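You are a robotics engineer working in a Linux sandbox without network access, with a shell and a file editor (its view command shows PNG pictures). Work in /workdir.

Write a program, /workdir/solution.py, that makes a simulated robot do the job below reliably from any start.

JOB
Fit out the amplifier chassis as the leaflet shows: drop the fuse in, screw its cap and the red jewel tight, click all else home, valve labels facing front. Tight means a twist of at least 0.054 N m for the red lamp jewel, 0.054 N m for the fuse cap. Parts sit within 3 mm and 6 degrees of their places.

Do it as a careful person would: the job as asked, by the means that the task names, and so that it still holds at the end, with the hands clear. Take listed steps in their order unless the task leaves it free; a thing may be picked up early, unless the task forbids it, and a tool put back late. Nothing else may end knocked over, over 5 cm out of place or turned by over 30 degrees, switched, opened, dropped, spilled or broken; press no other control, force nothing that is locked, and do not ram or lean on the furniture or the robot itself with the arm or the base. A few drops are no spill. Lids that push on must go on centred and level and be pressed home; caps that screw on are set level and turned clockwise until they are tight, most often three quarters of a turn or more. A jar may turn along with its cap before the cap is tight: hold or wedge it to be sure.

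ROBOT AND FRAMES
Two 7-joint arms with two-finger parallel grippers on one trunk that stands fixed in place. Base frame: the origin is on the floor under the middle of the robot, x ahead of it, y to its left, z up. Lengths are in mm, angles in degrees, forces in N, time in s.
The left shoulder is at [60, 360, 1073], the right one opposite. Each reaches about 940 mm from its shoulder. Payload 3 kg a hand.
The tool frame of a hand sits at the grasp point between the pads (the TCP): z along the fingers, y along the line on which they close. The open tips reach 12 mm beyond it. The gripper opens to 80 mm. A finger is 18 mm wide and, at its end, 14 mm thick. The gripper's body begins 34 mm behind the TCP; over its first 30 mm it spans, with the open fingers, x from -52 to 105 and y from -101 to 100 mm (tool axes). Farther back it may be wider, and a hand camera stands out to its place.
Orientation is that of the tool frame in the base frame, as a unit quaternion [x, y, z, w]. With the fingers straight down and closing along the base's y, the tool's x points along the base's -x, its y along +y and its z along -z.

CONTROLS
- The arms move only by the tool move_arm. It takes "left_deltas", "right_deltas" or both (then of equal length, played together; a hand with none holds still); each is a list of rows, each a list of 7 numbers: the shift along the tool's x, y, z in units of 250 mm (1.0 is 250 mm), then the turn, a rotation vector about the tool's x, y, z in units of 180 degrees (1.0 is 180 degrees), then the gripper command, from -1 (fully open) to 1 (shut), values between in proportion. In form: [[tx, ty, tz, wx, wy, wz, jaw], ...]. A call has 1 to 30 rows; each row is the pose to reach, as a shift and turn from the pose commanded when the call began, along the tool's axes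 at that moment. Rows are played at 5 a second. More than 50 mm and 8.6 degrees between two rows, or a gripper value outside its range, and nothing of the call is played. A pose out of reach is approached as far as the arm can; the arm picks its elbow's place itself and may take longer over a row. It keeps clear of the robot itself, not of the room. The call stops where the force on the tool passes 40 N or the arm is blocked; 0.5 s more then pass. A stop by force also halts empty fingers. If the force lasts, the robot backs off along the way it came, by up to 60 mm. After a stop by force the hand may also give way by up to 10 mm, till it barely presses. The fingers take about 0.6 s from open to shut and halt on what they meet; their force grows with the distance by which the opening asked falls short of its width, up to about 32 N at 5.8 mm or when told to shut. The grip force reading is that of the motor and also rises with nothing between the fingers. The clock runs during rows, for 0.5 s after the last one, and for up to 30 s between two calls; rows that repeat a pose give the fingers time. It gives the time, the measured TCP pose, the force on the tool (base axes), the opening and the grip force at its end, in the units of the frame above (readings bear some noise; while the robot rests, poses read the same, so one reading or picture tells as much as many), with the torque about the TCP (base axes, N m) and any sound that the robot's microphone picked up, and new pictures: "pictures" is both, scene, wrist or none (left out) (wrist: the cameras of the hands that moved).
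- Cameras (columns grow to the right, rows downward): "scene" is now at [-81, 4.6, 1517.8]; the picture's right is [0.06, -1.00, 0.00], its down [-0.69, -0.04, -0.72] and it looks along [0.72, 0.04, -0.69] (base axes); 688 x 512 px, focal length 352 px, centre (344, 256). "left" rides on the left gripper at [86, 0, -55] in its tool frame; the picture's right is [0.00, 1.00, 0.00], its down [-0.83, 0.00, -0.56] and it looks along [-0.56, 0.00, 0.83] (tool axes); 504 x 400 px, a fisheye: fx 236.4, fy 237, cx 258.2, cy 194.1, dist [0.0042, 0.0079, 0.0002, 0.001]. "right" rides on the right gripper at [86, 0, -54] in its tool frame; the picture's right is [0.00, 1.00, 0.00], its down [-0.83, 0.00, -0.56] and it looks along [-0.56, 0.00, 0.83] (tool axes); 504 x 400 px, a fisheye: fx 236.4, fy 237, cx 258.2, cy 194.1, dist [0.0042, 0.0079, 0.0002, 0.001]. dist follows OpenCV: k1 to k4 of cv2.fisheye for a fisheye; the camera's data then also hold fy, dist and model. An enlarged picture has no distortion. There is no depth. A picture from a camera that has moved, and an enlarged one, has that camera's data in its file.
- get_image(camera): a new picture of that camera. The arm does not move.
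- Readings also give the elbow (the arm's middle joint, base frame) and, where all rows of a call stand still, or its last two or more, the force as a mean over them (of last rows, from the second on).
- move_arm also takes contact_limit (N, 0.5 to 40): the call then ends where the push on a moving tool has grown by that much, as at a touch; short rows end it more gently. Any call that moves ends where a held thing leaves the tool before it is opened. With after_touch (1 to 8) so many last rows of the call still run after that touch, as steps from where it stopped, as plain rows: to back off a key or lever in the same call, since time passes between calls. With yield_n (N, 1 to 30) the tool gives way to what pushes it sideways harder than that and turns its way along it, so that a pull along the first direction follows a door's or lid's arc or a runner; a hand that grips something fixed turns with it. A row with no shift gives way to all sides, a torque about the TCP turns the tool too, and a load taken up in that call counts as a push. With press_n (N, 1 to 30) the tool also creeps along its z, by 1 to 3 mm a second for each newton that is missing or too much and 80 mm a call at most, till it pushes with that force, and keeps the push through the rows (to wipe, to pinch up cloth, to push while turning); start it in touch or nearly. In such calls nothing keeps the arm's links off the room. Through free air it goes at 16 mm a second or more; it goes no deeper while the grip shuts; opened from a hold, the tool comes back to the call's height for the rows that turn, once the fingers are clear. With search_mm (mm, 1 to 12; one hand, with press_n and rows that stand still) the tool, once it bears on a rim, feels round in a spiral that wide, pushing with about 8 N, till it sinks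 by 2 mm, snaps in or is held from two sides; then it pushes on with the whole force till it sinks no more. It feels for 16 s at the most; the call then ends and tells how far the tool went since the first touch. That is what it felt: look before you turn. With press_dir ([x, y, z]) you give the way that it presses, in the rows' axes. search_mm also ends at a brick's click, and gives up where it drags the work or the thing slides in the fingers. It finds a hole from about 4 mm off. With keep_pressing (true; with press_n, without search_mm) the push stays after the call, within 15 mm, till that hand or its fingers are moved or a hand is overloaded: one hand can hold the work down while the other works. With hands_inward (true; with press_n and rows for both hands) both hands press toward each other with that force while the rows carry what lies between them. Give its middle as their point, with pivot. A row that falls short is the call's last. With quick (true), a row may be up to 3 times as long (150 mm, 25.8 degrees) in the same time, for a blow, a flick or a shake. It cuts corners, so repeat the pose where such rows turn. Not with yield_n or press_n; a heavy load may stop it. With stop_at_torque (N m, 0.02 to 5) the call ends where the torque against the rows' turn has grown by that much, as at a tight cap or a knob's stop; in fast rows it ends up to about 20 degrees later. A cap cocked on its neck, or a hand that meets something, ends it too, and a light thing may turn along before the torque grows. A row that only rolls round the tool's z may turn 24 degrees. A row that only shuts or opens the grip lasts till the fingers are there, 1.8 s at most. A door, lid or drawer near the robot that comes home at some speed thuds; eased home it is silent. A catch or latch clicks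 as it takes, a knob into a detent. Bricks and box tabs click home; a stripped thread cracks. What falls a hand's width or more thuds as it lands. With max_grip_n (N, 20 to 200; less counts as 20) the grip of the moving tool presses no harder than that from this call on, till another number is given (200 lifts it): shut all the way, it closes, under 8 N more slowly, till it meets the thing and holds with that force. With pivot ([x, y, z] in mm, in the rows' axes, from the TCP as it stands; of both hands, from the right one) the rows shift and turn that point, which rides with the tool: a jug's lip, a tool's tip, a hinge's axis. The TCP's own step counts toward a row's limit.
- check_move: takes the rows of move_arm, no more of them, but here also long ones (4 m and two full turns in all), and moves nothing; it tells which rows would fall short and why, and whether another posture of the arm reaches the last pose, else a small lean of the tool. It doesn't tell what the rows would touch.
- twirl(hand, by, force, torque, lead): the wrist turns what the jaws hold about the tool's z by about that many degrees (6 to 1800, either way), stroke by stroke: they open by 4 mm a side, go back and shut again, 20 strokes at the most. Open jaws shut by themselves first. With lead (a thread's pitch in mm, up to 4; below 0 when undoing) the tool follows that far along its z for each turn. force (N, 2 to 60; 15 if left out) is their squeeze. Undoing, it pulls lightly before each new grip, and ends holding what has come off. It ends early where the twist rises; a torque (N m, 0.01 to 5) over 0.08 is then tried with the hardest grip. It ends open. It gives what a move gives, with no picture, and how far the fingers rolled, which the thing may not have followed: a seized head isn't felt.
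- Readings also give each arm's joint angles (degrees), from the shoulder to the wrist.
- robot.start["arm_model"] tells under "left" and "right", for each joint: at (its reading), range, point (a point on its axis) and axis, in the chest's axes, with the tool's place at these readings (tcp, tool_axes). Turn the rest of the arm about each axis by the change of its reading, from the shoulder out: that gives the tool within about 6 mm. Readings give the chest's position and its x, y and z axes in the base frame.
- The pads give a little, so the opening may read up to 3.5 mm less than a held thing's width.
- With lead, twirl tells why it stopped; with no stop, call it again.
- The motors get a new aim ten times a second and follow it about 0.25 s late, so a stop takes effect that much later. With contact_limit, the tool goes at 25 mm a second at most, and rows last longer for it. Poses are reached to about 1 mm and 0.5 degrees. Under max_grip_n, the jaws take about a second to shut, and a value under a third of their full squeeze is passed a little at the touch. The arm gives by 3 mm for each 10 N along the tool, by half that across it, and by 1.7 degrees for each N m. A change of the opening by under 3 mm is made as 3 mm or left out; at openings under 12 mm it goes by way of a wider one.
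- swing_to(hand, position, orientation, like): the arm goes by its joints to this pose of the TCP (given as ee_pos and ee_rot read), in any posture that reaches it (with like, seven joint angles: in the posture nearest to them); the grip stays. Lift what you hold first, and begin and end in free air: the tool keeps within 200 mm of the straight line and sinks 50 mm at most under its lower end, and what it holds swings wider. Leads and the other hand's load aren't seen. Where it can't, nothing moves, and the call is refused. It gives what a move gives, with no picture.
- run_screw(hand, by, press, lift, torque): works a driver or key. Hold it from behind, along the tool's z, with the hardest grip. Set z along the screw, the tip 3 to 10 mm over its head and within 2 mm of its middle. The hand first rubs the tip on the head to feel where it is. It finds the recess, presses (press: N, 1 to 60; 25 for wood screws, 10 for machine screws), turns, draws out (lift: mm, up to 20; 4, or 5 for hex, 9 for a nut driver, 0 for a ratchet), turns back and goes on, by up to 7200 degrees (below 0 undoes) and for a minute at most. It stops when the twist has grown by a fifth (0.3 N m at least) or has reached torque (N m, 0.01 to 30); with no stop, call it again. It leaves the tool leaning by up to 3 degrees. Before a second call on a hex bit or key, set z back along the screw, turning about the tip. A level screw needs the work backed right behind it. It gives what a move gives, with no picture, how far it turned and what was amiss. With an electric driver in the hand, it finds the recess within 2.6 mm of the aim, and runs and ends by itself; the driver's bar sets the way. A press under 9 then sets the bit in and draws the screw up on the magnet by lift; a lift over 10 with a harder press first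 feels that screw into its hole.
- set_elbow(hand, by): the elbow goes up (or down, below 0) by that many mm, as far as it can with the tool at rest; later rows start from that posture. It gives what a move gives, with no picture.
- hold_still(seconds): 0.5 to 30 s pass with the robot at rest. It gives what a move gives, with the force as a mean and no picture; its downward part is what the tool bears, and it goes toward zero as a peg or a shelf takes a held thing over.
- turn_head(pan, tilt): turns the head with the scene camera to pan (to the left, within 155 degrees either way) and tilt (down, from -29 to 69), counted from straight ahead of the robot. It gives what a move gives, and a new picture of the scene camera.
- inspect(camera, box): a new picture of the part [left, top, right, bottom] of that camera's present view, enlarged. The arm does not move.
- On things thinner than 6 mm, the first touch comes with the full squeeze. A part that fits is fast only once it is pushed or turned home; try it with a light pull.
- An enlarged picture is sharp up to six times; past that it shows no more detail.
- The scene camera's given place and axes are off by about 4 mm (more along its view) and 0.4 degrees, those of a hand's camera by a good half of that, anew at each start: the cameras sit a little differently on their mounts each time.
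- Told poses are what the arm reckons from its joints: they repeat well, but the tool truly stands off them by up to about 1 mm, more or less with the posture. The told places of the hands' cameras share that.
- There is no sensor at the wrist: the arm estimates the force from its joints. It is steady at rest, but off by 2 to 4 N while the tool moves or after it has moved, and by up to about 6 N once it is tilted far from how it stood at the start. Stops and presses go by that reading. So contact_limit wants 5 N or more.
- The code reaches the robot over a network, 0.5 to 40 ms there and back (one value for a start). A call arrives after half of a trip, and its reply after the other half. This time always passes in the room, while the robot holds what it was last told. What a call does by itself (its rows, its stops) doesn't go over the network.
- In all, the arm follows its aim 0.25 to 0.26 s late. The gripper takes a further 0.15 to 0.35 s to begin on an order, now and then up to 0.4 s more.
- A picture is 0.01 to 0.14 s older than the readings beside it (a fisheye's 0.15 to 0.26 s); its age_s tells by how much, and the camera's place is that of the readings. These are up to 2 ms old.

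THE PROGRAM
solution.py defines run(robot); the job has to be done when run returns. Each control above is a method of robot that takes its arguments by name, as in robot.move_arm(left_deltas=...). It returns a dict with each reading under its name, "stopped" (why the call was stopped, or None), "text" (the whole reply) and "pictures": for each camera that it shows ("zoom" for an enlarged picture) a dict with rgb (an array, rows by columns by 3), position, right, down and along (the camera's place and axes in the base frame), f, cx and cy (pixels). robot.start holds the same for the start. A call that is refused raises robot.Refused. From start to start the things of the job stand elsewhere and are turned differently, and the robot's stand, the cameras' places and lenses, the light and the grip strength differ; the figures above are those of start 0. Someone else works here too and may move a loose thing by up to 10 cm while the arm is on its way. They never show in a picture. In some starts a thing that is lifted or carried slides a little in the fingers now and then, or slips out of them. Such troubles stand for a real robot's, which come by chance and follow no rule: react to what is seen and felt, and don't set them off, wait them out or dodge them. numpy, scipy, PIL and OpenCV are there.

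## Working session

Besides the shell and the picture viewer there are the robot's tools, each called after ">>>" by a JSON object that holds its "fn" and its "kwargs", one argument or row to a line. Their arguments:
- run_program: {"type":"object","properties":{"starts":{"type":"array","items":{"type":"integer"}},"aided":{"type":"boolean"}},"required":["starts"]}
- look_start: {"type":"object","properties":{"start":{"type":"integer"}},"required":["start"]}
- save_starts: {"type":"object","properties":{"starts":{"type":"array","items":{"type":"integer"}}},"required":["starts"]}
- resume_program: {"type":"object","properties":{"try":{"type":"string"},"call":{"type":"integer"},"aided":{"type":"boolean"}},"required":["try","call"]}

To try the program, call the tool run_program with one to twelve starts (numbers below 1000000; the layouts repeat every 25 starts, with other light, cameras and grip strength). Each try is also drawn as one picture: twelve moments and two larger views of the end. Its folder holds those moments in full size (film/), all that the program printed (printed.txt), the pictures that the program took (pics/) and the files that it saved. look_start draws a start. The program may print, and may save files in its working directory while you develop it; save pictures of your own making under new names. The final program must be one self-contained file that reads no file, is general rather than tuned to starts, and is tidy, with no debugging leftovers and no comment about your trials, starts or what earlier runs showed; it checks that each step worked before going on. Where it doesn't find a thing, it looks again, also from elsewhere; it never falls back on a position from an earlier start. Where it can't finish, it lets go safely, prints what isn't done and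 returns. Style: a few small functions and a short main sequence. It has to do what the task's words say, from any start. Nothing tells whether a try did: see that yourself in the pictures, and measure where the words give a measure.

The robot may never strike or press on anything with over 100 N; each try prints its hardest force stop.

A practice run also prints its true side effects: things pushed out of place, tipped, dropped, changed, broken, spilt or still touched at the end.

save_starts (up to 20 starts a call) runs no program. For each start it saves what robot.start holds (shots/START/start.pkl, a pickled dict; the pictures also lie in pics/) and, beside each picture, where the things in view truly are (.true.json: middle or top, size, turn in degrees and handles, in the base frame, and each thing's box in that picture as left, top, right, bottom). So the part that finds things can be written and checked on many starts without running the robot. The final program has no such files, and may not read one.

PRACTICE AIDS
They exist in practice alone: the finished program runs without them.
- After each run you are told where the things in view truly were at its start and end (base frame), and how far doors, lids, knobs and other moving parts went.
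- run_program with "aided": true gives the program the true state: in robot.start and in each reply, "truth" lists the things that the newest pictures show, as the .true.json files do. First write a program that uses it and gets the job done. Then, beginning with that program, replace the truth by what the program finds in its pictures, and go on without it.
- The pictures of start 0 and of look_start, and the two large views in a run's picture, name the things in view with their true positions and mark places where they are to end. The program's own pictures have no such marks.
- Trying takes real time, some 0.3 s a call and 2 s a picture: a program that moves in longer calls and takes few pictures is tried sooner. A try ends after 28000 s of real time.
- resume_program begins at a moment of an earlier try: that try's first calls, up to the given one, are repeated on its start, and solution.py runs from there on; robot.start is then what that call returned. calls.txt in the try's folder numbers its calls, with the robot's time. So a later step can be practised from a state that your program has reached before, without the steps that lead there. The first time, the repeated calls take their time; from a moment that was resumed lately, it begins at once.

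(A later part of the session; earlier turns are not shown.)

View /workdir/dev/m0.png

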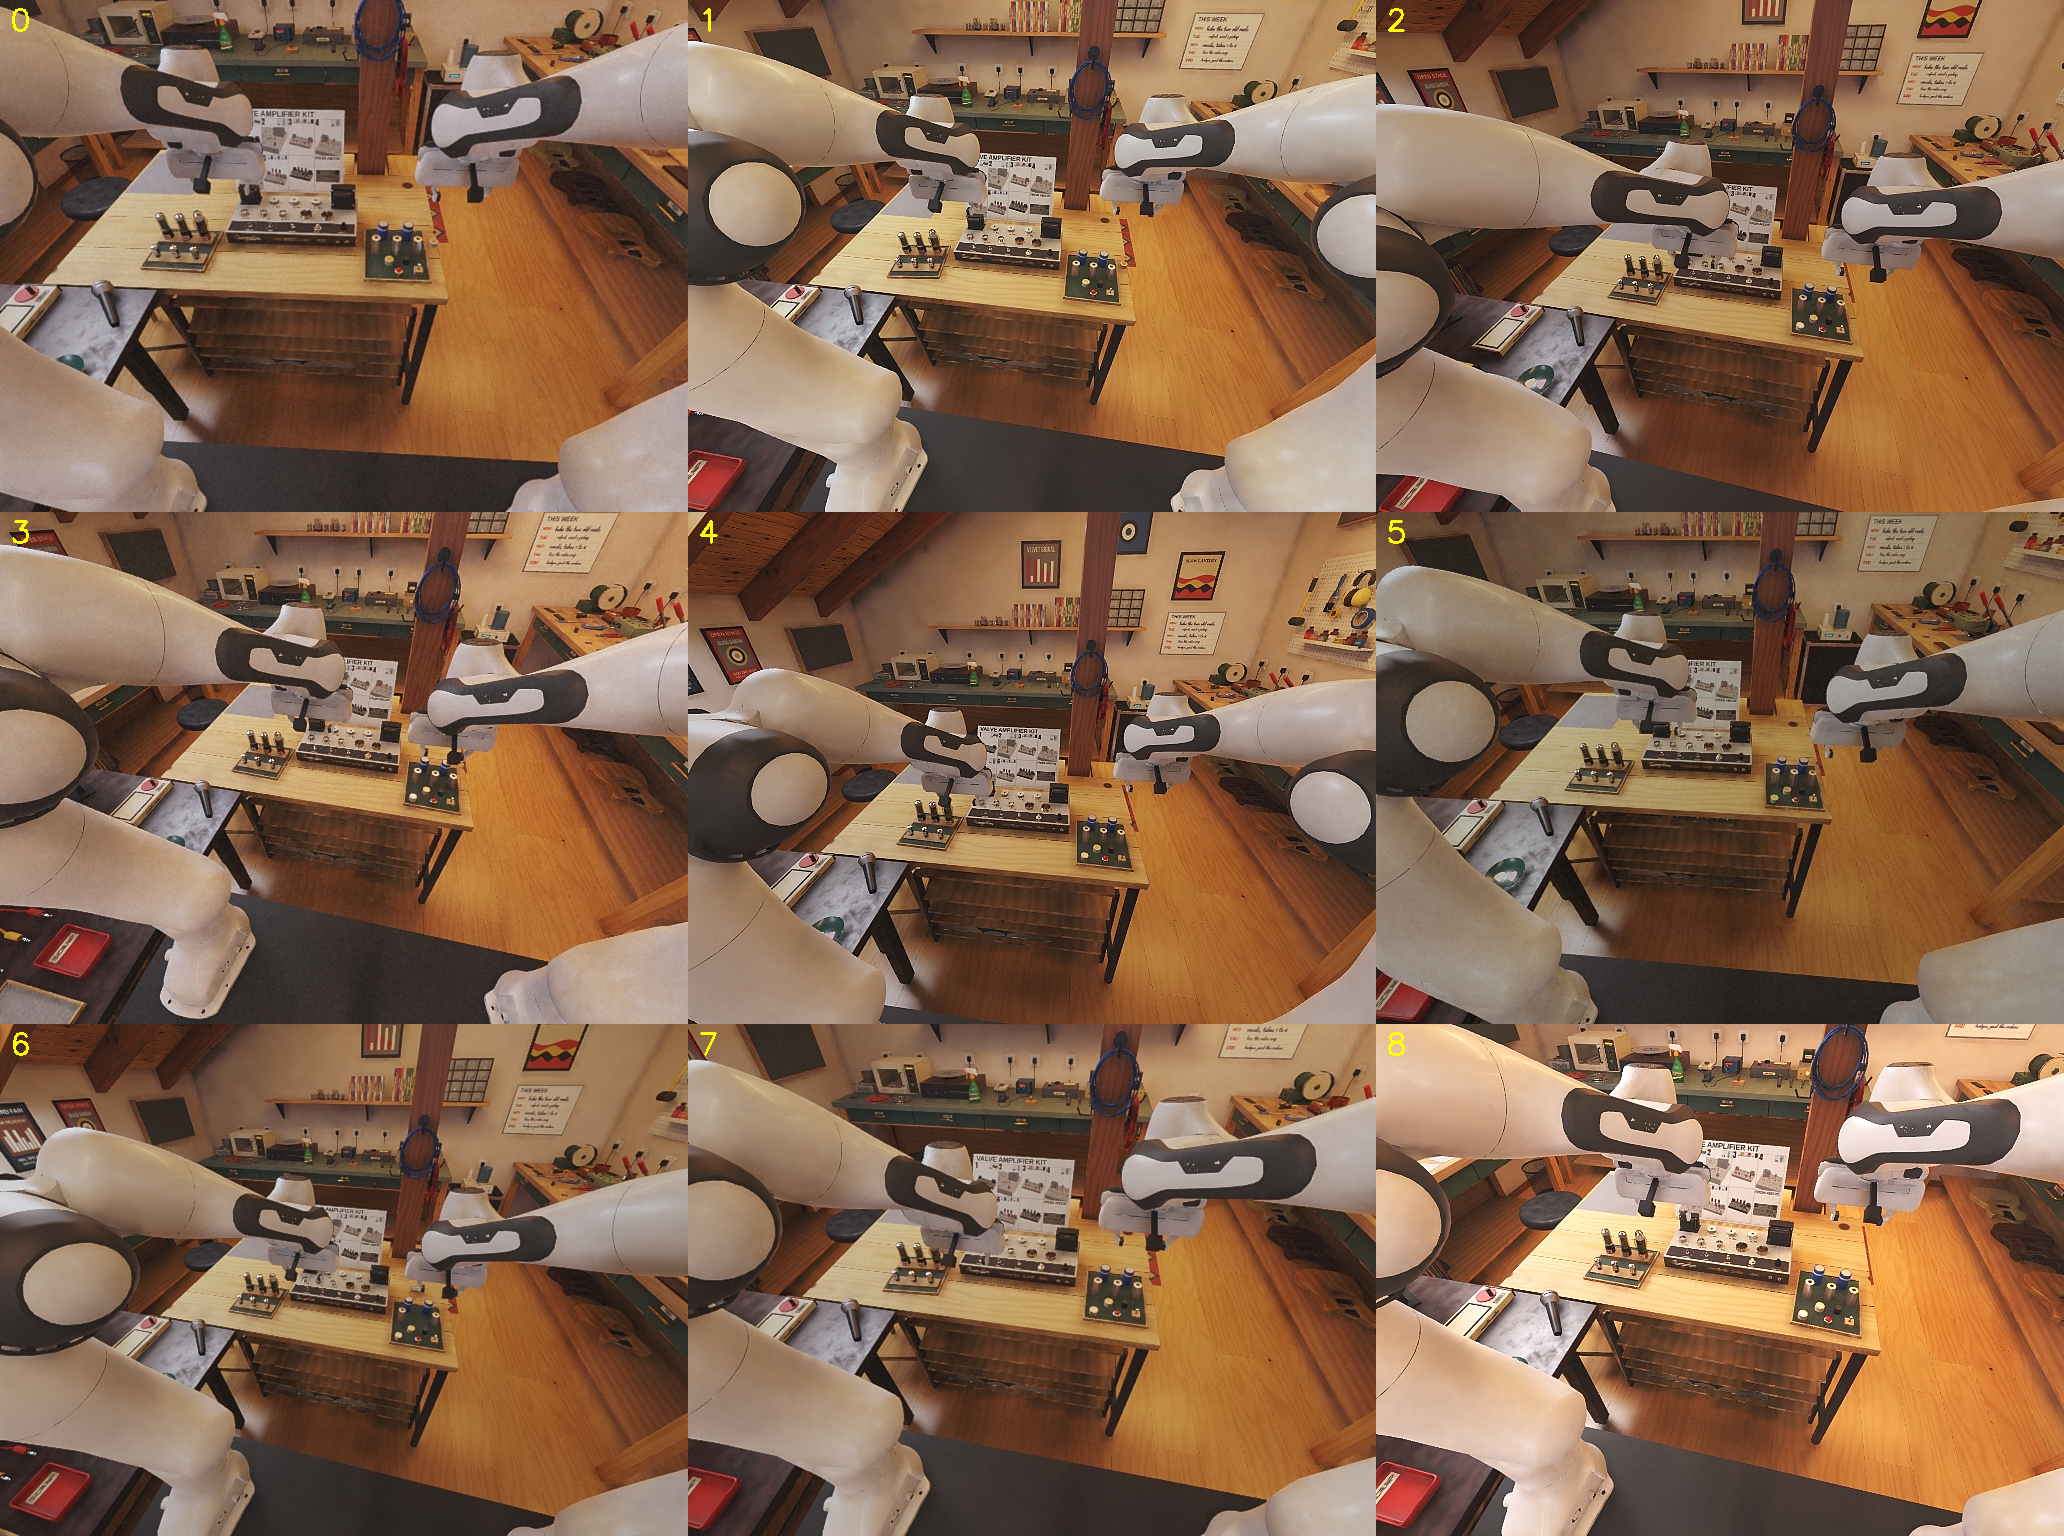

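```bash
cd /workdir; cat > dev/tab.py <<'E'
import pickle,numpy as np,json
for s in range(25):
    seen={}
    for c in ('scene','left','right'):
        for t in json.load(open(f'shots/{s}/pics/000_{c}.true.json'))['things']:
            seen[(t['name'],tuple(t['centre']))]=t
    T=list(seen.values())
    cans=[t for t in T if t['name']=='screening can']
    mid=sorted(cans,key=lambda t:t['centre'][1])[1]
    a=np.radians(mid['yaw']+90); R=np.array([[np.cos(a),-np.sin(a)],[np.sin(a),np.cos(a)]])
    o=np.array(mid['centre'][:2])
    out=f"{s} tray {o} {mid['yaw']+90} |"
    for t in sorted(T,key=lambda t:t['name']):
        if t['name'] in('amplifier knob','red lamp jewel','fuse cap','cartridge fuse','blue smoothing capacitor','screening can'):
            p=R.T@(np.array(t['centre'][:2])-o)
            out+=f" {t['name'][:4]}({p[0]:.0f},{p[1]:.0f},{t['centre'][2]:.0f},{t['yaw']-mid['yaw']:.0f})"
    print(out)
    r=[t for t in T if t['name']=='rectifier valve'][0]
    a=np.radians(r['yaw']+90); R=np.array([[np.cos(a),-np.sin(a)],[np.sin(a),np.cos(a)]])
    o=np.array(r['centre'][:2])
    out=f"      rack {o} {r['yaw']+90} |"
    for t in sorted(T,key=lambda t:t['name']):
        if 'valve' in t['name']:
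            p=R.T@(np.array(t['centre'][:2])-o)
            out+=f" {t['name'][:4]}({p[0]:.0f},{p[1]:.0f},{t['centre'][2]:.0f},{t['yaw']-r['yaw']:.0f})"
    print(out, {t['name'] for t in T}-{'amplifier knob','red lamp jewel','fuse cap','cartridge fuse','blue smoothing capacitor','screening can','small valve','black based valve','rectifier valve','chassis parts tray'})
E
python3 dev/tab.py
cat > solution.py <<'E'
import numpy as np
from scipy.spatial.transform import Rotation as Ro
from PIL import Image
def run(robot):
    s=robot.start
    print(s.get('truth'))
    r=robot.swing_to(hand='left',position=[450,600,1080],orientation=[0,1,0,0])
    print(r['text'])
    r=robot.turn_head(pan=10,tilt=35)
    for box in ([240,120,420,260],[270,140,385,226],[230,220,400,330],[380,260,500,360],[150,230,280,330]):
        z=robot.inspect(camera='scene',box=box)
        print({k:(v if k!='rgb' else v.shape) for k,v in z['pictures']['zoom'].items()}, z['text'])
E
```

```text
0 tray [ 748. -115.] 0.0 | ampl(48,-127,748,196) ampl(-48,22,754,0) blue(67,40,777,0) blue(67,-40,777,0) fuse(-48,-30,758,0) red (-96,-4,758,0) scre(0,64,776,0) scre(0,0,776,0) scre(0,-64,776,0)
      rack [768. 501.] -1.0 | blac(1,124,802,0) blac(1,62,802,0) rect(0,0,808,0) smal(-84,124,776,0) smal(-84,63,776,0) smal(-85,1,776,0) set()
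1 tray [ 703. -113.] -1.0 | ampl(79,-126,748,-26) ampl(-47,21,754,0) blue(67,40,777,0) blue(68,-40,777,0) fuse(-47,-31,758,0) red (-96,-5,758,0) scre(-0,64,776,0) scre(0,0,776,0) scre(0,-64,776,0)
      rack [741. 511.] 7.0 | blac(0,124,802,0) blac(-1,62,802,0) rect(0,0,808,0) smal(-86,123,776,0) smal(-85,62,776,0) smal(-86,-1,776,0) set()
2 tray [ 735. -178.] 0.0 | ampl(-93,68,754,0) ampl(-48,22,754,0) blue(67,39,777,0) blue(67,-41,777,0) fuse(-48,-30,758,0) red (-96,-4,758,0) scre(0,64,776,0) scre(0,0,776,0) scre(0,-64,776,0)
      rack [786. 447.] 0.0 | blac(1,124,802,0) blac(0,62,802,0) rect(0,0,808,0) smal(-84,124,776,0) smal(-85,62,776,0) smal(-85,0,776,0) set()
3 tray [ 688. -172.] -2.0 | ampl(-92,69,754,0) ampl(-48,22,754,0) blue(67,39,777,0) blue(66,-41,777,0) fuse(-48,-30,758,0) red (-96,-3,758,0) scre(-0,64,776,0) scre(0,0,776,0) scre(-1,-64,776,0)
      rack [729. 450.] -3.0 | blac(-0,124,802,0) blac(-0,62,802,0) rect(0,0,808,0) smal(-86,124,776,0) smal(-85,62,776,0) smal(-85,-0,776,0) set()
4 tray [ 741. -166.] -1.0 | ampl(-92,68,754,0) ampl(-47,22,754,0) blue(67,39,777,0) blue(67,-41,777,0) cart(-83,-63,762,0) fuse(-47,-30,758,0) red (-96,-4,758,0) scre(1,64,776,0) scre(0,0,776,0) scre(0,-64,776,0)
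      rack [764. 450.] -3.0 | blac(-1,124,802,0) blac(-1,62,802,0) rect(0,0,808,0) smal(-87,124,776,0) smal(-86,62,776,0) smal(-85,-0,776,0) set()
5 tray [ 775. -189.] -1.0 | ampl(-93,68,754,0) ampl(-48,22,754,0) blue(66,40,777,0) blue(67,-40,777,0) fuse(-48,-30,758,0) red (-96,-4,758,0) scre(-0,64,776,0) scre(0,0,776,0) scre(-1,-64,776,0)
      rack [809. 463.] -2.0 | blac(-0,124,802,0) blac(-0,62,802,0) rect(0,0,808,0) smal(-85,124,776,0) smal(-85,62,776,0) smal(-85,0,776,0) set()
6 tray [ 905. -119.] 188.0 | ampl(287,-113,754,-188) ampl(249,-61,754,-188) blue(133,-63,777,-188) blue(144,16,777,-188) fuse(256,-10,758,-188) red (300,-42,758,-188) scre(196,-96,776,-188) scre(0,0,755,0) scre(213,31,776,-188)
      rack [731. 502.] 0.0 | blac(0,124,802,0) blac(0,62,802,0) rect(0,0,808,0) smal(-85,125,776,0) smal(-85,63,776,0) smal(-85,1,776,0) set()
7 tray [ 701. -125.] 0.0 | ampl(-92,69,754,0) ampl(-47,22,754,0) blue(68,40,777,0) blue(67,-40,777,0) fuse(-48,-30,758,0) red (-96,-3,758,0) scre(1,64,776,0) scre(0,0,776,0) scre(0,-64,776,0)
      rack [732. 517.] 4.0 | blac(-0,124,802,0) blac(0,62,802,0) rect(0,0,808,0) smal(-86,124,776,0) smal(-85,62,776,0) smal(-84,-0,776,0) set()
8 tray [ 679. -164.] -4.0 | ampl(-94,68,754,0) ampl(-49,22,754,0) blue(66,41,777,0) blue(67,-39,777,0) fuse(-48,-30,758,0) red (-96,-5,758,0) scre(-0,64,776,0) scre(0,0,776,0) scre(0,-64,776,0)
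      rack [735. 461.] -2.0 | blac(-0,124,802,0) blac(-0,62,802,0) rect(0,0,808,0) smal(-85,124,776,0) smal(-85,62,776,0) smal(-85,0,776,0) set()
9 tray [ 709. -187.] 1.0 | ampl(-93,68,754,0) ampl(-48,22,754,0) blue(68,39,777,0) blue(67,-41,777,0) cart(-83,-64,762,0) fuse(-49,-30,758,0) red (-96,-4,758,0) scre(0,64,776,0) scre(0,0,776,0) scre(-0,-64,776,0)
      rack [720. 455.] 3.0 | blac(-1,123,802,0) blac(-1,62,802,0) rect(0,0,808,0) smal(-86,124,776,0) smal(-86,62,776,0) smal(-85,-1,776,0) set()
10 tray [ 713. -127.] 0.0 | ampl(-93,68,754,0) ampl(-48,22,754,0) blue(67,40,777,0) blue(67,-40,777,0) fuse(-48,-30,758,0) red (-96,-4,758,0) scre(0,64,776,0) scre(0,0,776,0) scre(0,-64,776,0)
      rack [730. 490.] 1.0 | blac(-1,124,802,0) blac(-1,62,802,0) rect(0,0,808,0) smal(-86,124,776,0) smal(-86,62,776,0) smal(-85,-1,776,0) set()
11 tray [ 681. -172.] -2.0 | ampl(-93,68,754,0) ampl(-48,21,754,0) blue(67,39,777,0) blue(67,-41,777,0) cart(-83,-64,762,0) fuse(-48,-31,758,0) red (-96,-4,758,0) scre(-0,63,776,0) scre(0,0,776,0) scre(0,-64,776,0)
      rack [743. 438.] -4.0 | blac(-1,124,802,0) blac(-0,62,802,0) rect(0,0,808,0) smal(-86,123,776,0) smal(-85,61,776,0) smal(-85,-1,776,0) set()
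12 tray [ 703. -129.] 2.0 | ampl(-146,49,748,113) ampl(-48,22,754,0) blue(67,40,777,0) blue(68,-40,777,0) fuse(-48,-30,758,0) red (-96,-5,758,0) scre(0,64,776,0) scre(0,0,776,0) scre(-144,-88,755,6)
      rack [726. 504.] -3.0 | blac(-0,124,802,0) blac(-0,62,802,0) rect(0,0,808,0) smal(-86,124,776,0) smal(-85,62,776,0) smal(-85,-0,776,0) set()
13 tray [ 683. -167.] -1.0 | ampl(-93,68,754,0) ampl(-47,22,754,0) blue(67,40,777,0) blue(67,-40,777,0) fuse(-47,-30,758,0) red (-96,-4,758,0) scre(-0,64,776,0) scre(0,0,776,0) scre(0,-64,776,0)
      rack [714. 450.] -10.0 | blac(0,124,802,0) blac(0,62,802,0) rect(0,0,808,0) smal(-85,124,776,0) smal(-85,62,776,0) smal(-85,0,776,0) set()
14 tray [ 768. -180.] 0.0 | ampl(-93,67,754,0) ampl(-48,21,754,0) blue(67,40,777,0) blue(68,-40,777,0) fuse(-47,-31,758,0) red (-95,-5,758,0) scre(0,64,776,0) scre(0,0,776,0) scre(1,-64,776,0)
      rack [793. 453.] 6.0 | blac(1,124,802,0) blac(1,62,802,0) rect(0,0,808,0) smal(-84,125,776,0) smal(-85,62,776,0) smal(-84,-0,776,0) set()
15 tray [ 714. -125.] 4.0 | ampl(-93,68,754,0) ampl(-48,22,754,0) blue(67,39,777,0) blue(67,-40,777,0) fuse(-48,-30,758,0) red (-96,-4,758,0) scre(0,64,776,0) scre(0,0,776,0) scre(1,-64,776,0)
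      rack [717. 503.] -2.0 | blac(1,124,802,0) blac(-0,62,802,0) rect(0,0,808,0) smal(-84,124,776,0) smal(-85,62,776,0) smal(-85,0,776,0) set()
16 tray [ 800. -173.] -2.0 | ampl(-92,69,754,0) ampl(-48,22,754,0) blue(67,39,777,0) blue(66,-41,777,0) fuse(-48,-30,758,0) red (-96,-3,758,0) scre(-0,64,776,0) scre(0,0,776,0) scre(-1,-64,776,0)
      rack [816. 440.] -5.0 | blac(-1,124,802,0) blac(-0,62,802,0) rect(0,0,808,0) smal(-86,124,776,0) smal(-86,62,776,0) smal(-85,-0,776,0) set()
17 tray [ 820. -172.] 1.0 | ampl(-93,69,754,0) ampl(-48,22,754,0) blue(68,39,777,0) blue(67,-41,777,0) fuse(-49,-30,758,0) red (-96,-3,758,0) scre(0,64,776,0) scre(0,0,776,0) scre(-0,-64,776,0)
      rack [816. 449.] -4.0 | blac(1,123,802,0) blac(1,62,802,0) rect(0,0,808,0) smal(-84,124,776,0) smal(-85,62,776,0) smal(-85,0,776,0) set()
18 tray [722. -70.] -2.0 | ampl(-93,69,754,0) ampl(-49,22,754,0) blue(67,40,777,0) blue(66,-40,777,0) fuse(-48,-30,758,0) red (-96,-3,758,0) scre(-0,64,776,0) scre(0,0,776,0) scre(-1,-64,776,0)
      rack [795. 557.] 4.0 | blac(-0,124,802,0) blac(-1,62,802,0) rect(0,0,808,0) smal(-86,124,776,0) smal(-85,62,776,0) smal(-85,-0,776,0) set()
19 tray [ 712. -126.] -2.0 | ampl(-93,68,754,0) ampl(-48,21,754,0) blue(67,40,777,0) blue(67,-40,777,0) fuse(-48,-30,758,0) red (-96,-4,758,0) scre(-0,64,776,0) scre(0,0,776,0) scre(0,-64,776,0)
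      rack [744. 489.] -2.0 | blac(-0,124,802,0) blac(-0,62,802,0) rect(0,0,808,0) smal(-85,124,776,0) smal(-85,62,776,0) smal(-85,0,776,0) set()
20 tray [ 802. -162.] -2.0 | ampl(-93,68,754,0) ampl(-48,22,754,0) blue(67,40,777,0) blue(67,-40,777,0) fuse(-48,-30,758,0) red (-96,-4,758,0) scre(-0,64,776,0) scre(0,0,776,0) scre(0,-64,776,0)
      rack [812. 446.] -5.0 | blac(0,123,802,0) blac(1,62,802,0) rect(0,0,808,0) smal(-85,124,776,0) smal(-85,62,776,0) smal(-84,-0,776,0) set()
21 tray [ 785. -130.] 4.0 | ampl(-94,68,754,0) ampl(-49,21,754,0) blue(67,39,777,0) blue(67,-40,777,0) fuse(-48,-31,758,0) red (-97,-4,758,0) scre(-1,63,776,0) scre(0,0,776,0) scre(1,-64,776,0)
      rack [794. 513.] 2.0 | blac(0,124,802,0) blac(0,62,802,0) rect(0,0,808,0) smal(-85,125,776,0) smal(-85,63,776,0) smal(-85,1,776,0) set()
22 tray [ 719. -116.] 2.0 | ampl(-93,68,754,0) ampl(-48,22,754,0) blue(67,40,777,0) blue(67,-40,777,0) fuse(-48,-30,758,0) red (-96,-4,758,0) scre(0,64,776,0) scre(0,0,776,0) scre(-0,-64,776,0)
      rack [726. 509.] 5.0 | blac(-0,124,802,0) blac(0,62,802,0) rect(0,0,808,0) smal(-85,124,776,0) smal(-85,62,776,0) smal(-84,0,776,0) set()
23 tray [ 814. -180.] 1.0 | ampl(-93,68,754,0) ampl(-48,22,754,0) blue(68,40,777,0) blue(67,-40,777,0) fuse(-48,-30,758,0) red (-96,-4,758,0) scre(0,64,776,0) scre(0,0,776,0) scre(-0,-64,776,0)
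      rack [824. 444.] -3.0 | blac(1,123,802,0) blac(1,62,802,0) rect(0,0,808,0) smal(-84,125,776,0) smal(-84,63,776,0) smal(-85,1,776,0) set()
24 tray [ 804. -131.] -1.0 | ampl(-158,-21,748,183) ampl(-48,22,754,0) blue(66,41,777,0) blue(68,-39,777,0) fuse(-47,-30,758,0) red (-96,-5,758,0) scre(-0,64,776,0) scre(0,0,776,0) scre(0,-64,776,0)
      rack [827. 490.] 3.0 | blac(0,124,802,0) blac(0,62,802,0) rect(0,0,808,0) smal(-85,125,776,0) smal(-85,63,776,0) smal(-85,0,776,0) set()
```

>>> {"fn": "run_program", "kwargs": {
  "starts": [0],
  "aided": true
}}

```text
start 0: the program ran to its end; ended at 3 s after 7 calls; force stops 0; side effects: none; picture: runs/003_start0/film.png
truly, at the start (base frame, mm): small valve middle [686.0, 626.0, 776.0], turned -91.0 degrees; small valve middle [685.0, 565.0, 776.0], turned -91.0 degrees; small valve middle [683.0, 503.0, 776.0], turned -91.0 degrees; black based valve middle [771.0, 625.0, 802.0], turned -91.0 degrees; black based valve middle [770.0, 563.0, 802.0], turned -91.0 degrees; rectifier valve middle [768.0, 501.0, 808.0], turned -91.0 degrees; screening can middle [748.0, -51.0, 776.0], turned -90.0 degrees; screening can middle [748.0, -115.0, 776.0], turned -90.0 degrees; screening can middle [748.0, -179.0, 776.0], turned -90.0 degrees; blue smoothing capacitor middle [815.0, -75.0, 777.0], turned -90.0 degrees; blue smoothing capacitor middle [815.0, -155.0, 777.0], turned -90.0 degrees; amplifier knob middle [796.0, -242.0, 748.0], turned 106.0 degrees; amplifier knob middle [700.0, -93.0, 754.0], turned -90.0 degrees; red lamp jewel middle [652.0, -119.0, 758.0], turned -90.0 degrees; fuse cap middle [700.0, -145.0, 758.0], turned -90.0 degrees; chassis parts tray middle [740.0, -115.0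, 749.0], turned -90.0 degrees
truly, at the end (base frame, mm): small valve middle [686.0, 626.0, 776.0], turned -91.0 degrees; small valve middle [685.0, 565.0, 776.0], turned -91.0 degrees; small valve middle [683.0, 503.0, 776.0], turned -91.0 degrees; black based valve middle [771.0, 625.0, 802.0], turned -91.0 degrees; black based valve middle [770.0, 563.0, 802.0], turned -91.0 degrees; rectifier valve middle [768.0, 501.0, 808.0], turned -91.0 degrees; screening can middle [748.0, -51.0, 776.0], turned -90.0 degrees; screening can middle [748.0, -115.0, 776.0], turned -90.0 degrees; screening can middle [748.0, -179.0, 776.0], turned -90.0 degrees; blue smoothing capacitor middle [815.0, -75.0, 777.0], turned -90.0 degrees; blue smoothing capacitor middle [815.0, -155.0, 777.0], turned -90.0 degrees; amplifier knob middle [796.0, -242.0, 748.0], turned 106.0 degrees; amplifier knob middle [700.0, -93.0, 754.0], turned -90.0 degrees; red lamp jewel middle [652.0, -119.0, 758.0], turned -90.0 degrees; fuse cap middle [700.0, -145.0, 758.0], turned -90.0 degrees; hand microphone middle [483.0, 670.0, 774.0], turned 94.0 degrees
.0, -145.0, 758.0], 'size': [21.0, 21.0, 24.0], 'yaw': -90.0, 'tilt': 0, 'foot_top_z': [746.0, 770.0]}, {'name': 'chassis parts tray', 'centre': [740.0, -115.0, 749.0], 'size': [200.0, 235.0, 18.0], 'yaw': -90.0, 'tilt': 0, 'foot_top_z': [740.0, 758.0]}]
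time_s: 2.2
left_ee_pos: [450.9, 599.4, 1079.8]
left_ee_rot: [0.001, 1.0, -0.001, 0.0]
left_wrist_force: [-1.2, 3.7, -0.4]
left_wrist_torque: [-0.36, -0.27, -0.07]
left_opening: 79.9
left_grip_force: 0.0
left_joint angles: [-11.7, -16.5, -18.6, 134.4, -5.8, 61.6, -26.8]
left_elbow: [40.2, 383.0, 1398.0]
right_ee_pos: [588.1, -213.5, 1071.8]
right_ee_rot: [0.0, 1.0, 0.0, 0.0]
right_wrist_force: [0.9, 0.5, -0.6]
right_wrist_torque: [-0.12, 0.13, 0.06]
right_opening: 79.9
right_grip_force: 0.1
right_joint angles: [11.2, 0.1, 4.3, 118.3, 0.0, 61.6, 15.5]
right_elbow: [140.1, -338.0, 1388.9]
chest position: [-0.2, -0.0, 1073.0]
chest axes: [[1.0, 0.0, 0.0001], [0.0, 1.0, 0.0], [-0.0001, 0.0, 1.0]]
head pan, tilt: [3.2, 43.9]
{'position': array([ -76.2,   15.5, 1531.2]), 'right': array([ 0.1739, -0.9848,  0.    ]), 'down': array([-0.5641, -0.0996, -0.8197]), 'along': array([ 0.8072,  0.1425, -0.5729]), 'f': 1286.2, 'cx': 395.2, 'cy': 497.4, 'age_s': 0.05, 'rgb': (512, 688, 3)} 3.66 times; it has an f, cx and cy of its own
{'position': array([ -76.2,   15.5, 1531.2]), 'right': array([ 0.1739, -0.9848,  0.    ]), 'down': array([-0.5641, -0.0996, -0.8197]), 'along': array([ 0.8072,  0.1425, -0.5728]), 'f': 2093.8, 'cx': 442.2, 'cy': 690.6, 'age_s': 0.037, 'rgb': (512, 688, 3)} 5.95 times; it has an f, cx and cy of its own
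{'position': array([ -76.2,   15.5, 1531.2]), 'right': array([ 0.1739, -0.9848,  0.    ]), 'down': array([-0.5641, -0.0996, -0.8197]), 'along': array([ 0.8072,  0.1425, -0.5728]), 'f': 1423.3, 'cx': 461.4, 'cy': 179.1, 'age_s': 0.024, 'rgb': (512, 688, 3)} 4.05 times; it has an f, cx and cy of its own
{'position': array([ -76.2,   15.5, 1531.2]), 'right': array([ 0.1739, -0.9848,  0.    ]), 'down': array([-0.5641, -0.0996, -0.8197]), 'along': array([ 0.8072,  0.1425, -0.5728]), 'f': 1800.6, 'cx': -147.5, 'cy': -20.5, 'age_s': 0.044, 'rgb': (512, 688, 3)} 5.12 times; it has an f, cx and cy of its own
{'position': array([ -76.2,   15.5, 1531.2]), 'right': array([ 0.1739, -0.9848,  0.    ]), 'down': array([-0.5641, -0.0996, -0.8197]), 'along': array([ 0.8072,  0.1426, -0.5728]), 'f': 1800.6, 'cx': 1004.5, 'cy': 133.1, 'age_s': 0.03, 'rgb': (512, 688, 3)} 5.12 times; it has an f, cx and cy of its own
```

```bash
cd /workdir; ls -R runs/003_start0; cat runs/003_start0/calls.txt
```

```text
runs/003_start0:
calls.txt
film
film.png
pics
printed.txt
solution.py

runs/003_start0/film:
00_0s.png
01_0s.png
02_0s.png
03_3s.png
04_3s.png
05_3s.png
06_3s.png
07_3s.png
08_3s.png
09_3s.png
10_3s.png
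11_3s.png

runs/003_start0/pics:
000_left.json
000_left.png
000_right.json
000_right.png
000_scene.json
000_scene.png
002_scene.json
002_scene.png
003_zoom.json
003_zoom.png
004_zoom.json
004_zoom.png
005_zoom.json
005_zoom.png
006_zoom.json
006_zoom.png
007_zoom.json
007_zoom.png
1 2.2 s swing_to
2 3.4 s turn_head
3 3.4 s inspect
4 3.4 s inspect
5 3.4 s inspect
6 3.4 s inspect
7 3.5 s inspect
```

View /workdir/runs/003_start0/film.png

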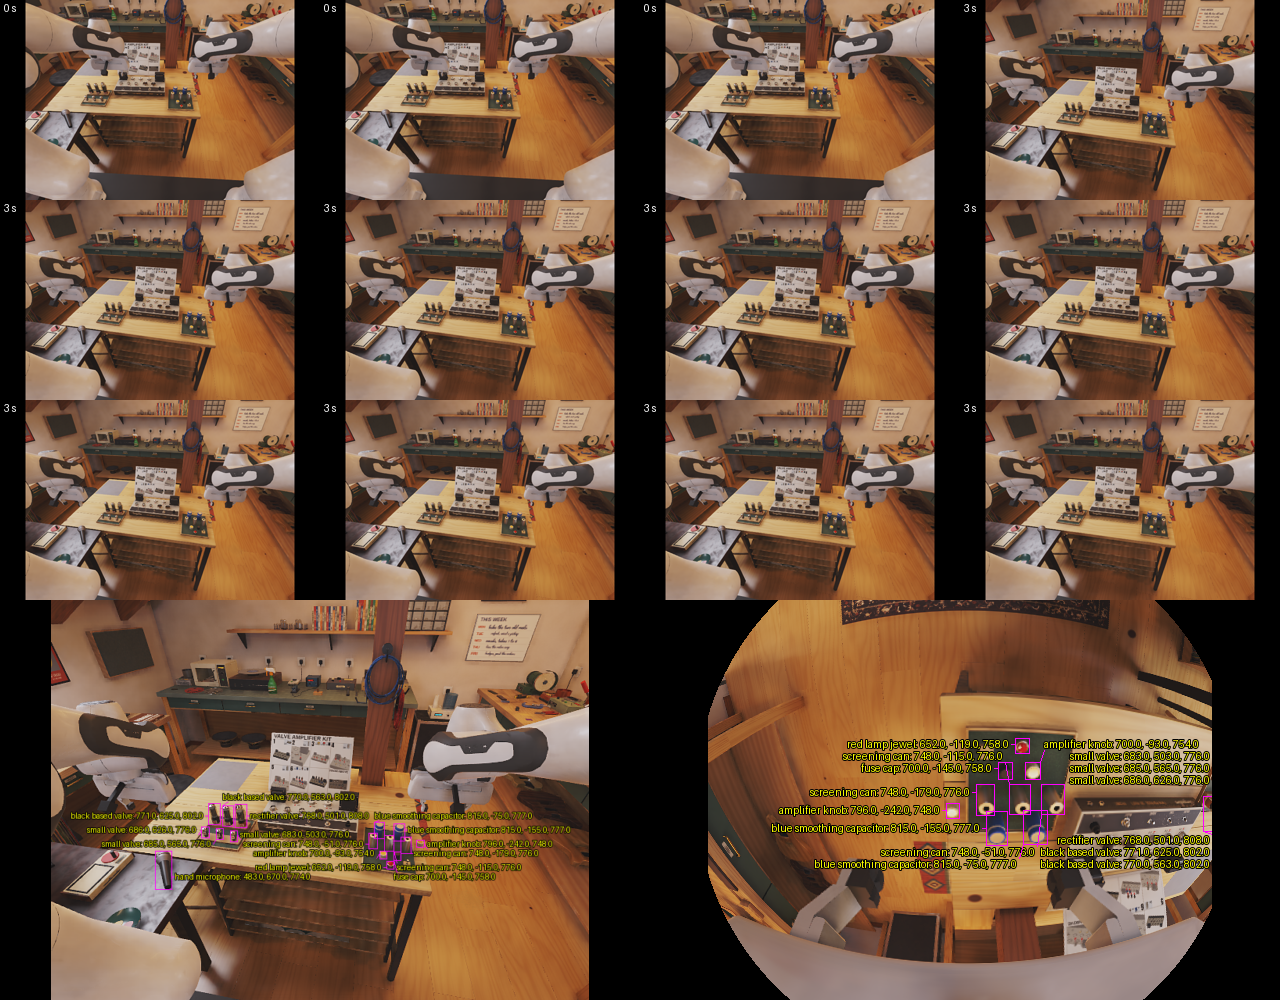

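View /workdir/runs/003_start0/pics/004_zoom.png

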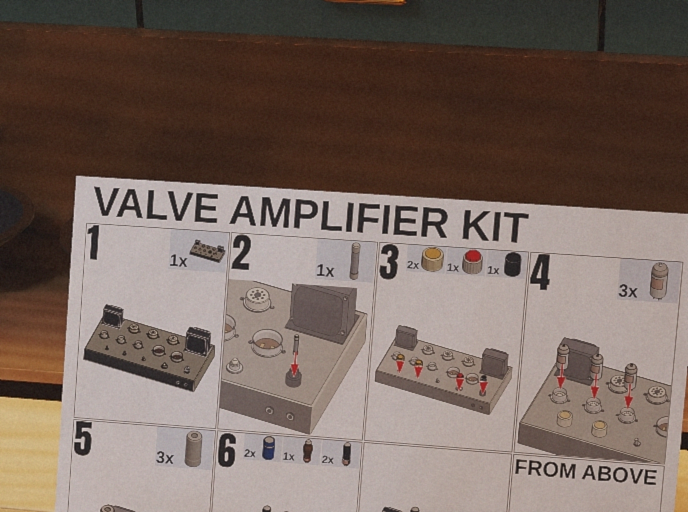

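View /workdir/runs/003_start0/pics/005_zoom.png

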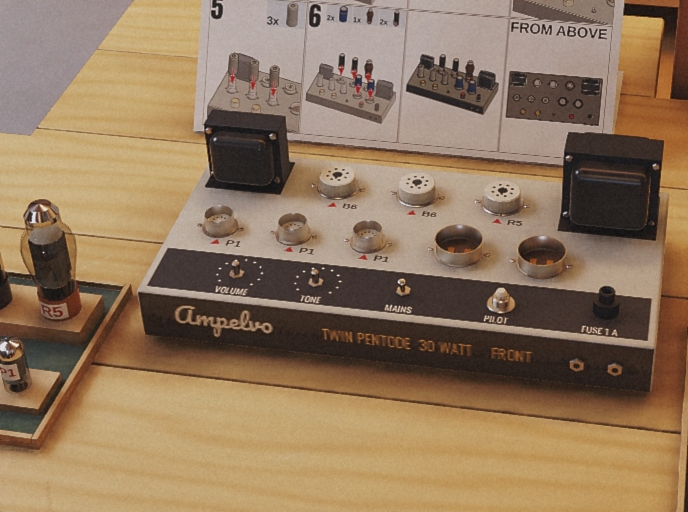

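View /workdir/runs/003_start0/pics/006_zoom.png

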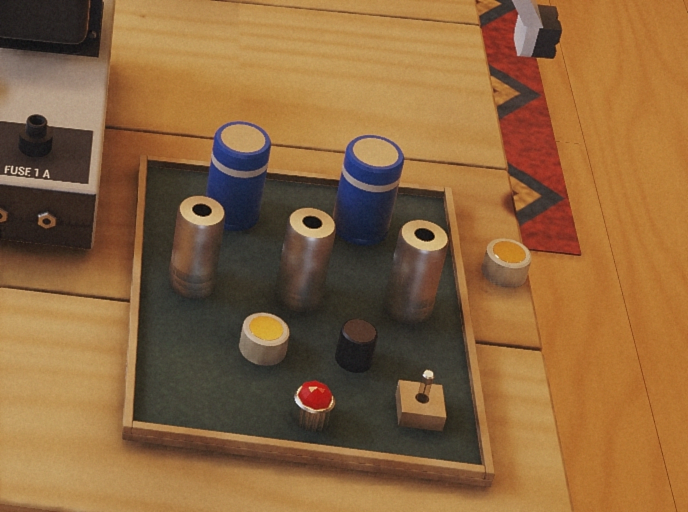

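View /workdir/runs/003_start0/pics/007_zoom.png

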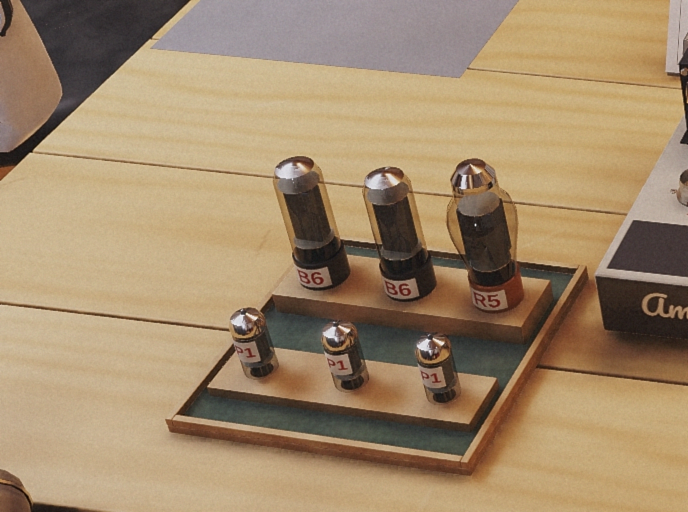

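```bash
cd /workdir; cat > solution.py <<'E'
import numpy as np
from scipy.spatial.transform import Rotation as Ro
from PIL import Image
def proj(p,X):
    d=np.array(X)-p['position']
    z=d@p['along']
    return np.array([p['cx']+p['f']*(d@p['right'])/z,p['cy']+p['f']*(d@p['down'])/z])
def run(robot):
    s=robot.start
    T=s['truth']
    r=robot.swing_to(hand='left',position=[450,600,1080],orientation=[0,1,0,0])
    r=robot.swing_to(hand='right',position=[450,-400,1080],orientation=[0,1,0,0])
    r=robot.turn_head(pan=10,tilt=35)
    p=r['pictures']['scene']
    rect=[t for t in T if t['name']=='rectifier valve'][0]['centre']
    cap=[t for t in T if t['name']=='fuse cap'][0]['centre']
    c=np.array([rect[0]+50,(rect[1]+cap[1])/2+40,800])
    for X,w in ((c+[180,60,130],115),(c+[180,-60,130],115),(c+[150,0,40],115),(c,170),(np.array(cap)+[50,0,0],170)):
        u,v=proj(p,X)
        z=robot.inspect(camera='scene',box=[int(u-w/2),int(v-w*.372),int(u+w/2),int(v+w*.372)])
    r=robot.swing_to(hand='left',position=[c[0]-40,c[1],1020],orientation=[0,1,0,0])
    robot.get_image(camera='left')
    for box in ([100,60,400,300],[100,100,260,228],[240,100,400,228],[120,200,400,400]):
        z=robot.inspect(camera='left',box=box)
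        print({k:(v if k!='rgb' else v.shape) for k,v in z['pictures']['zoom'].items()}, z['text'])
    print(z.get('truth'))
E
```

```text
(no output)
```

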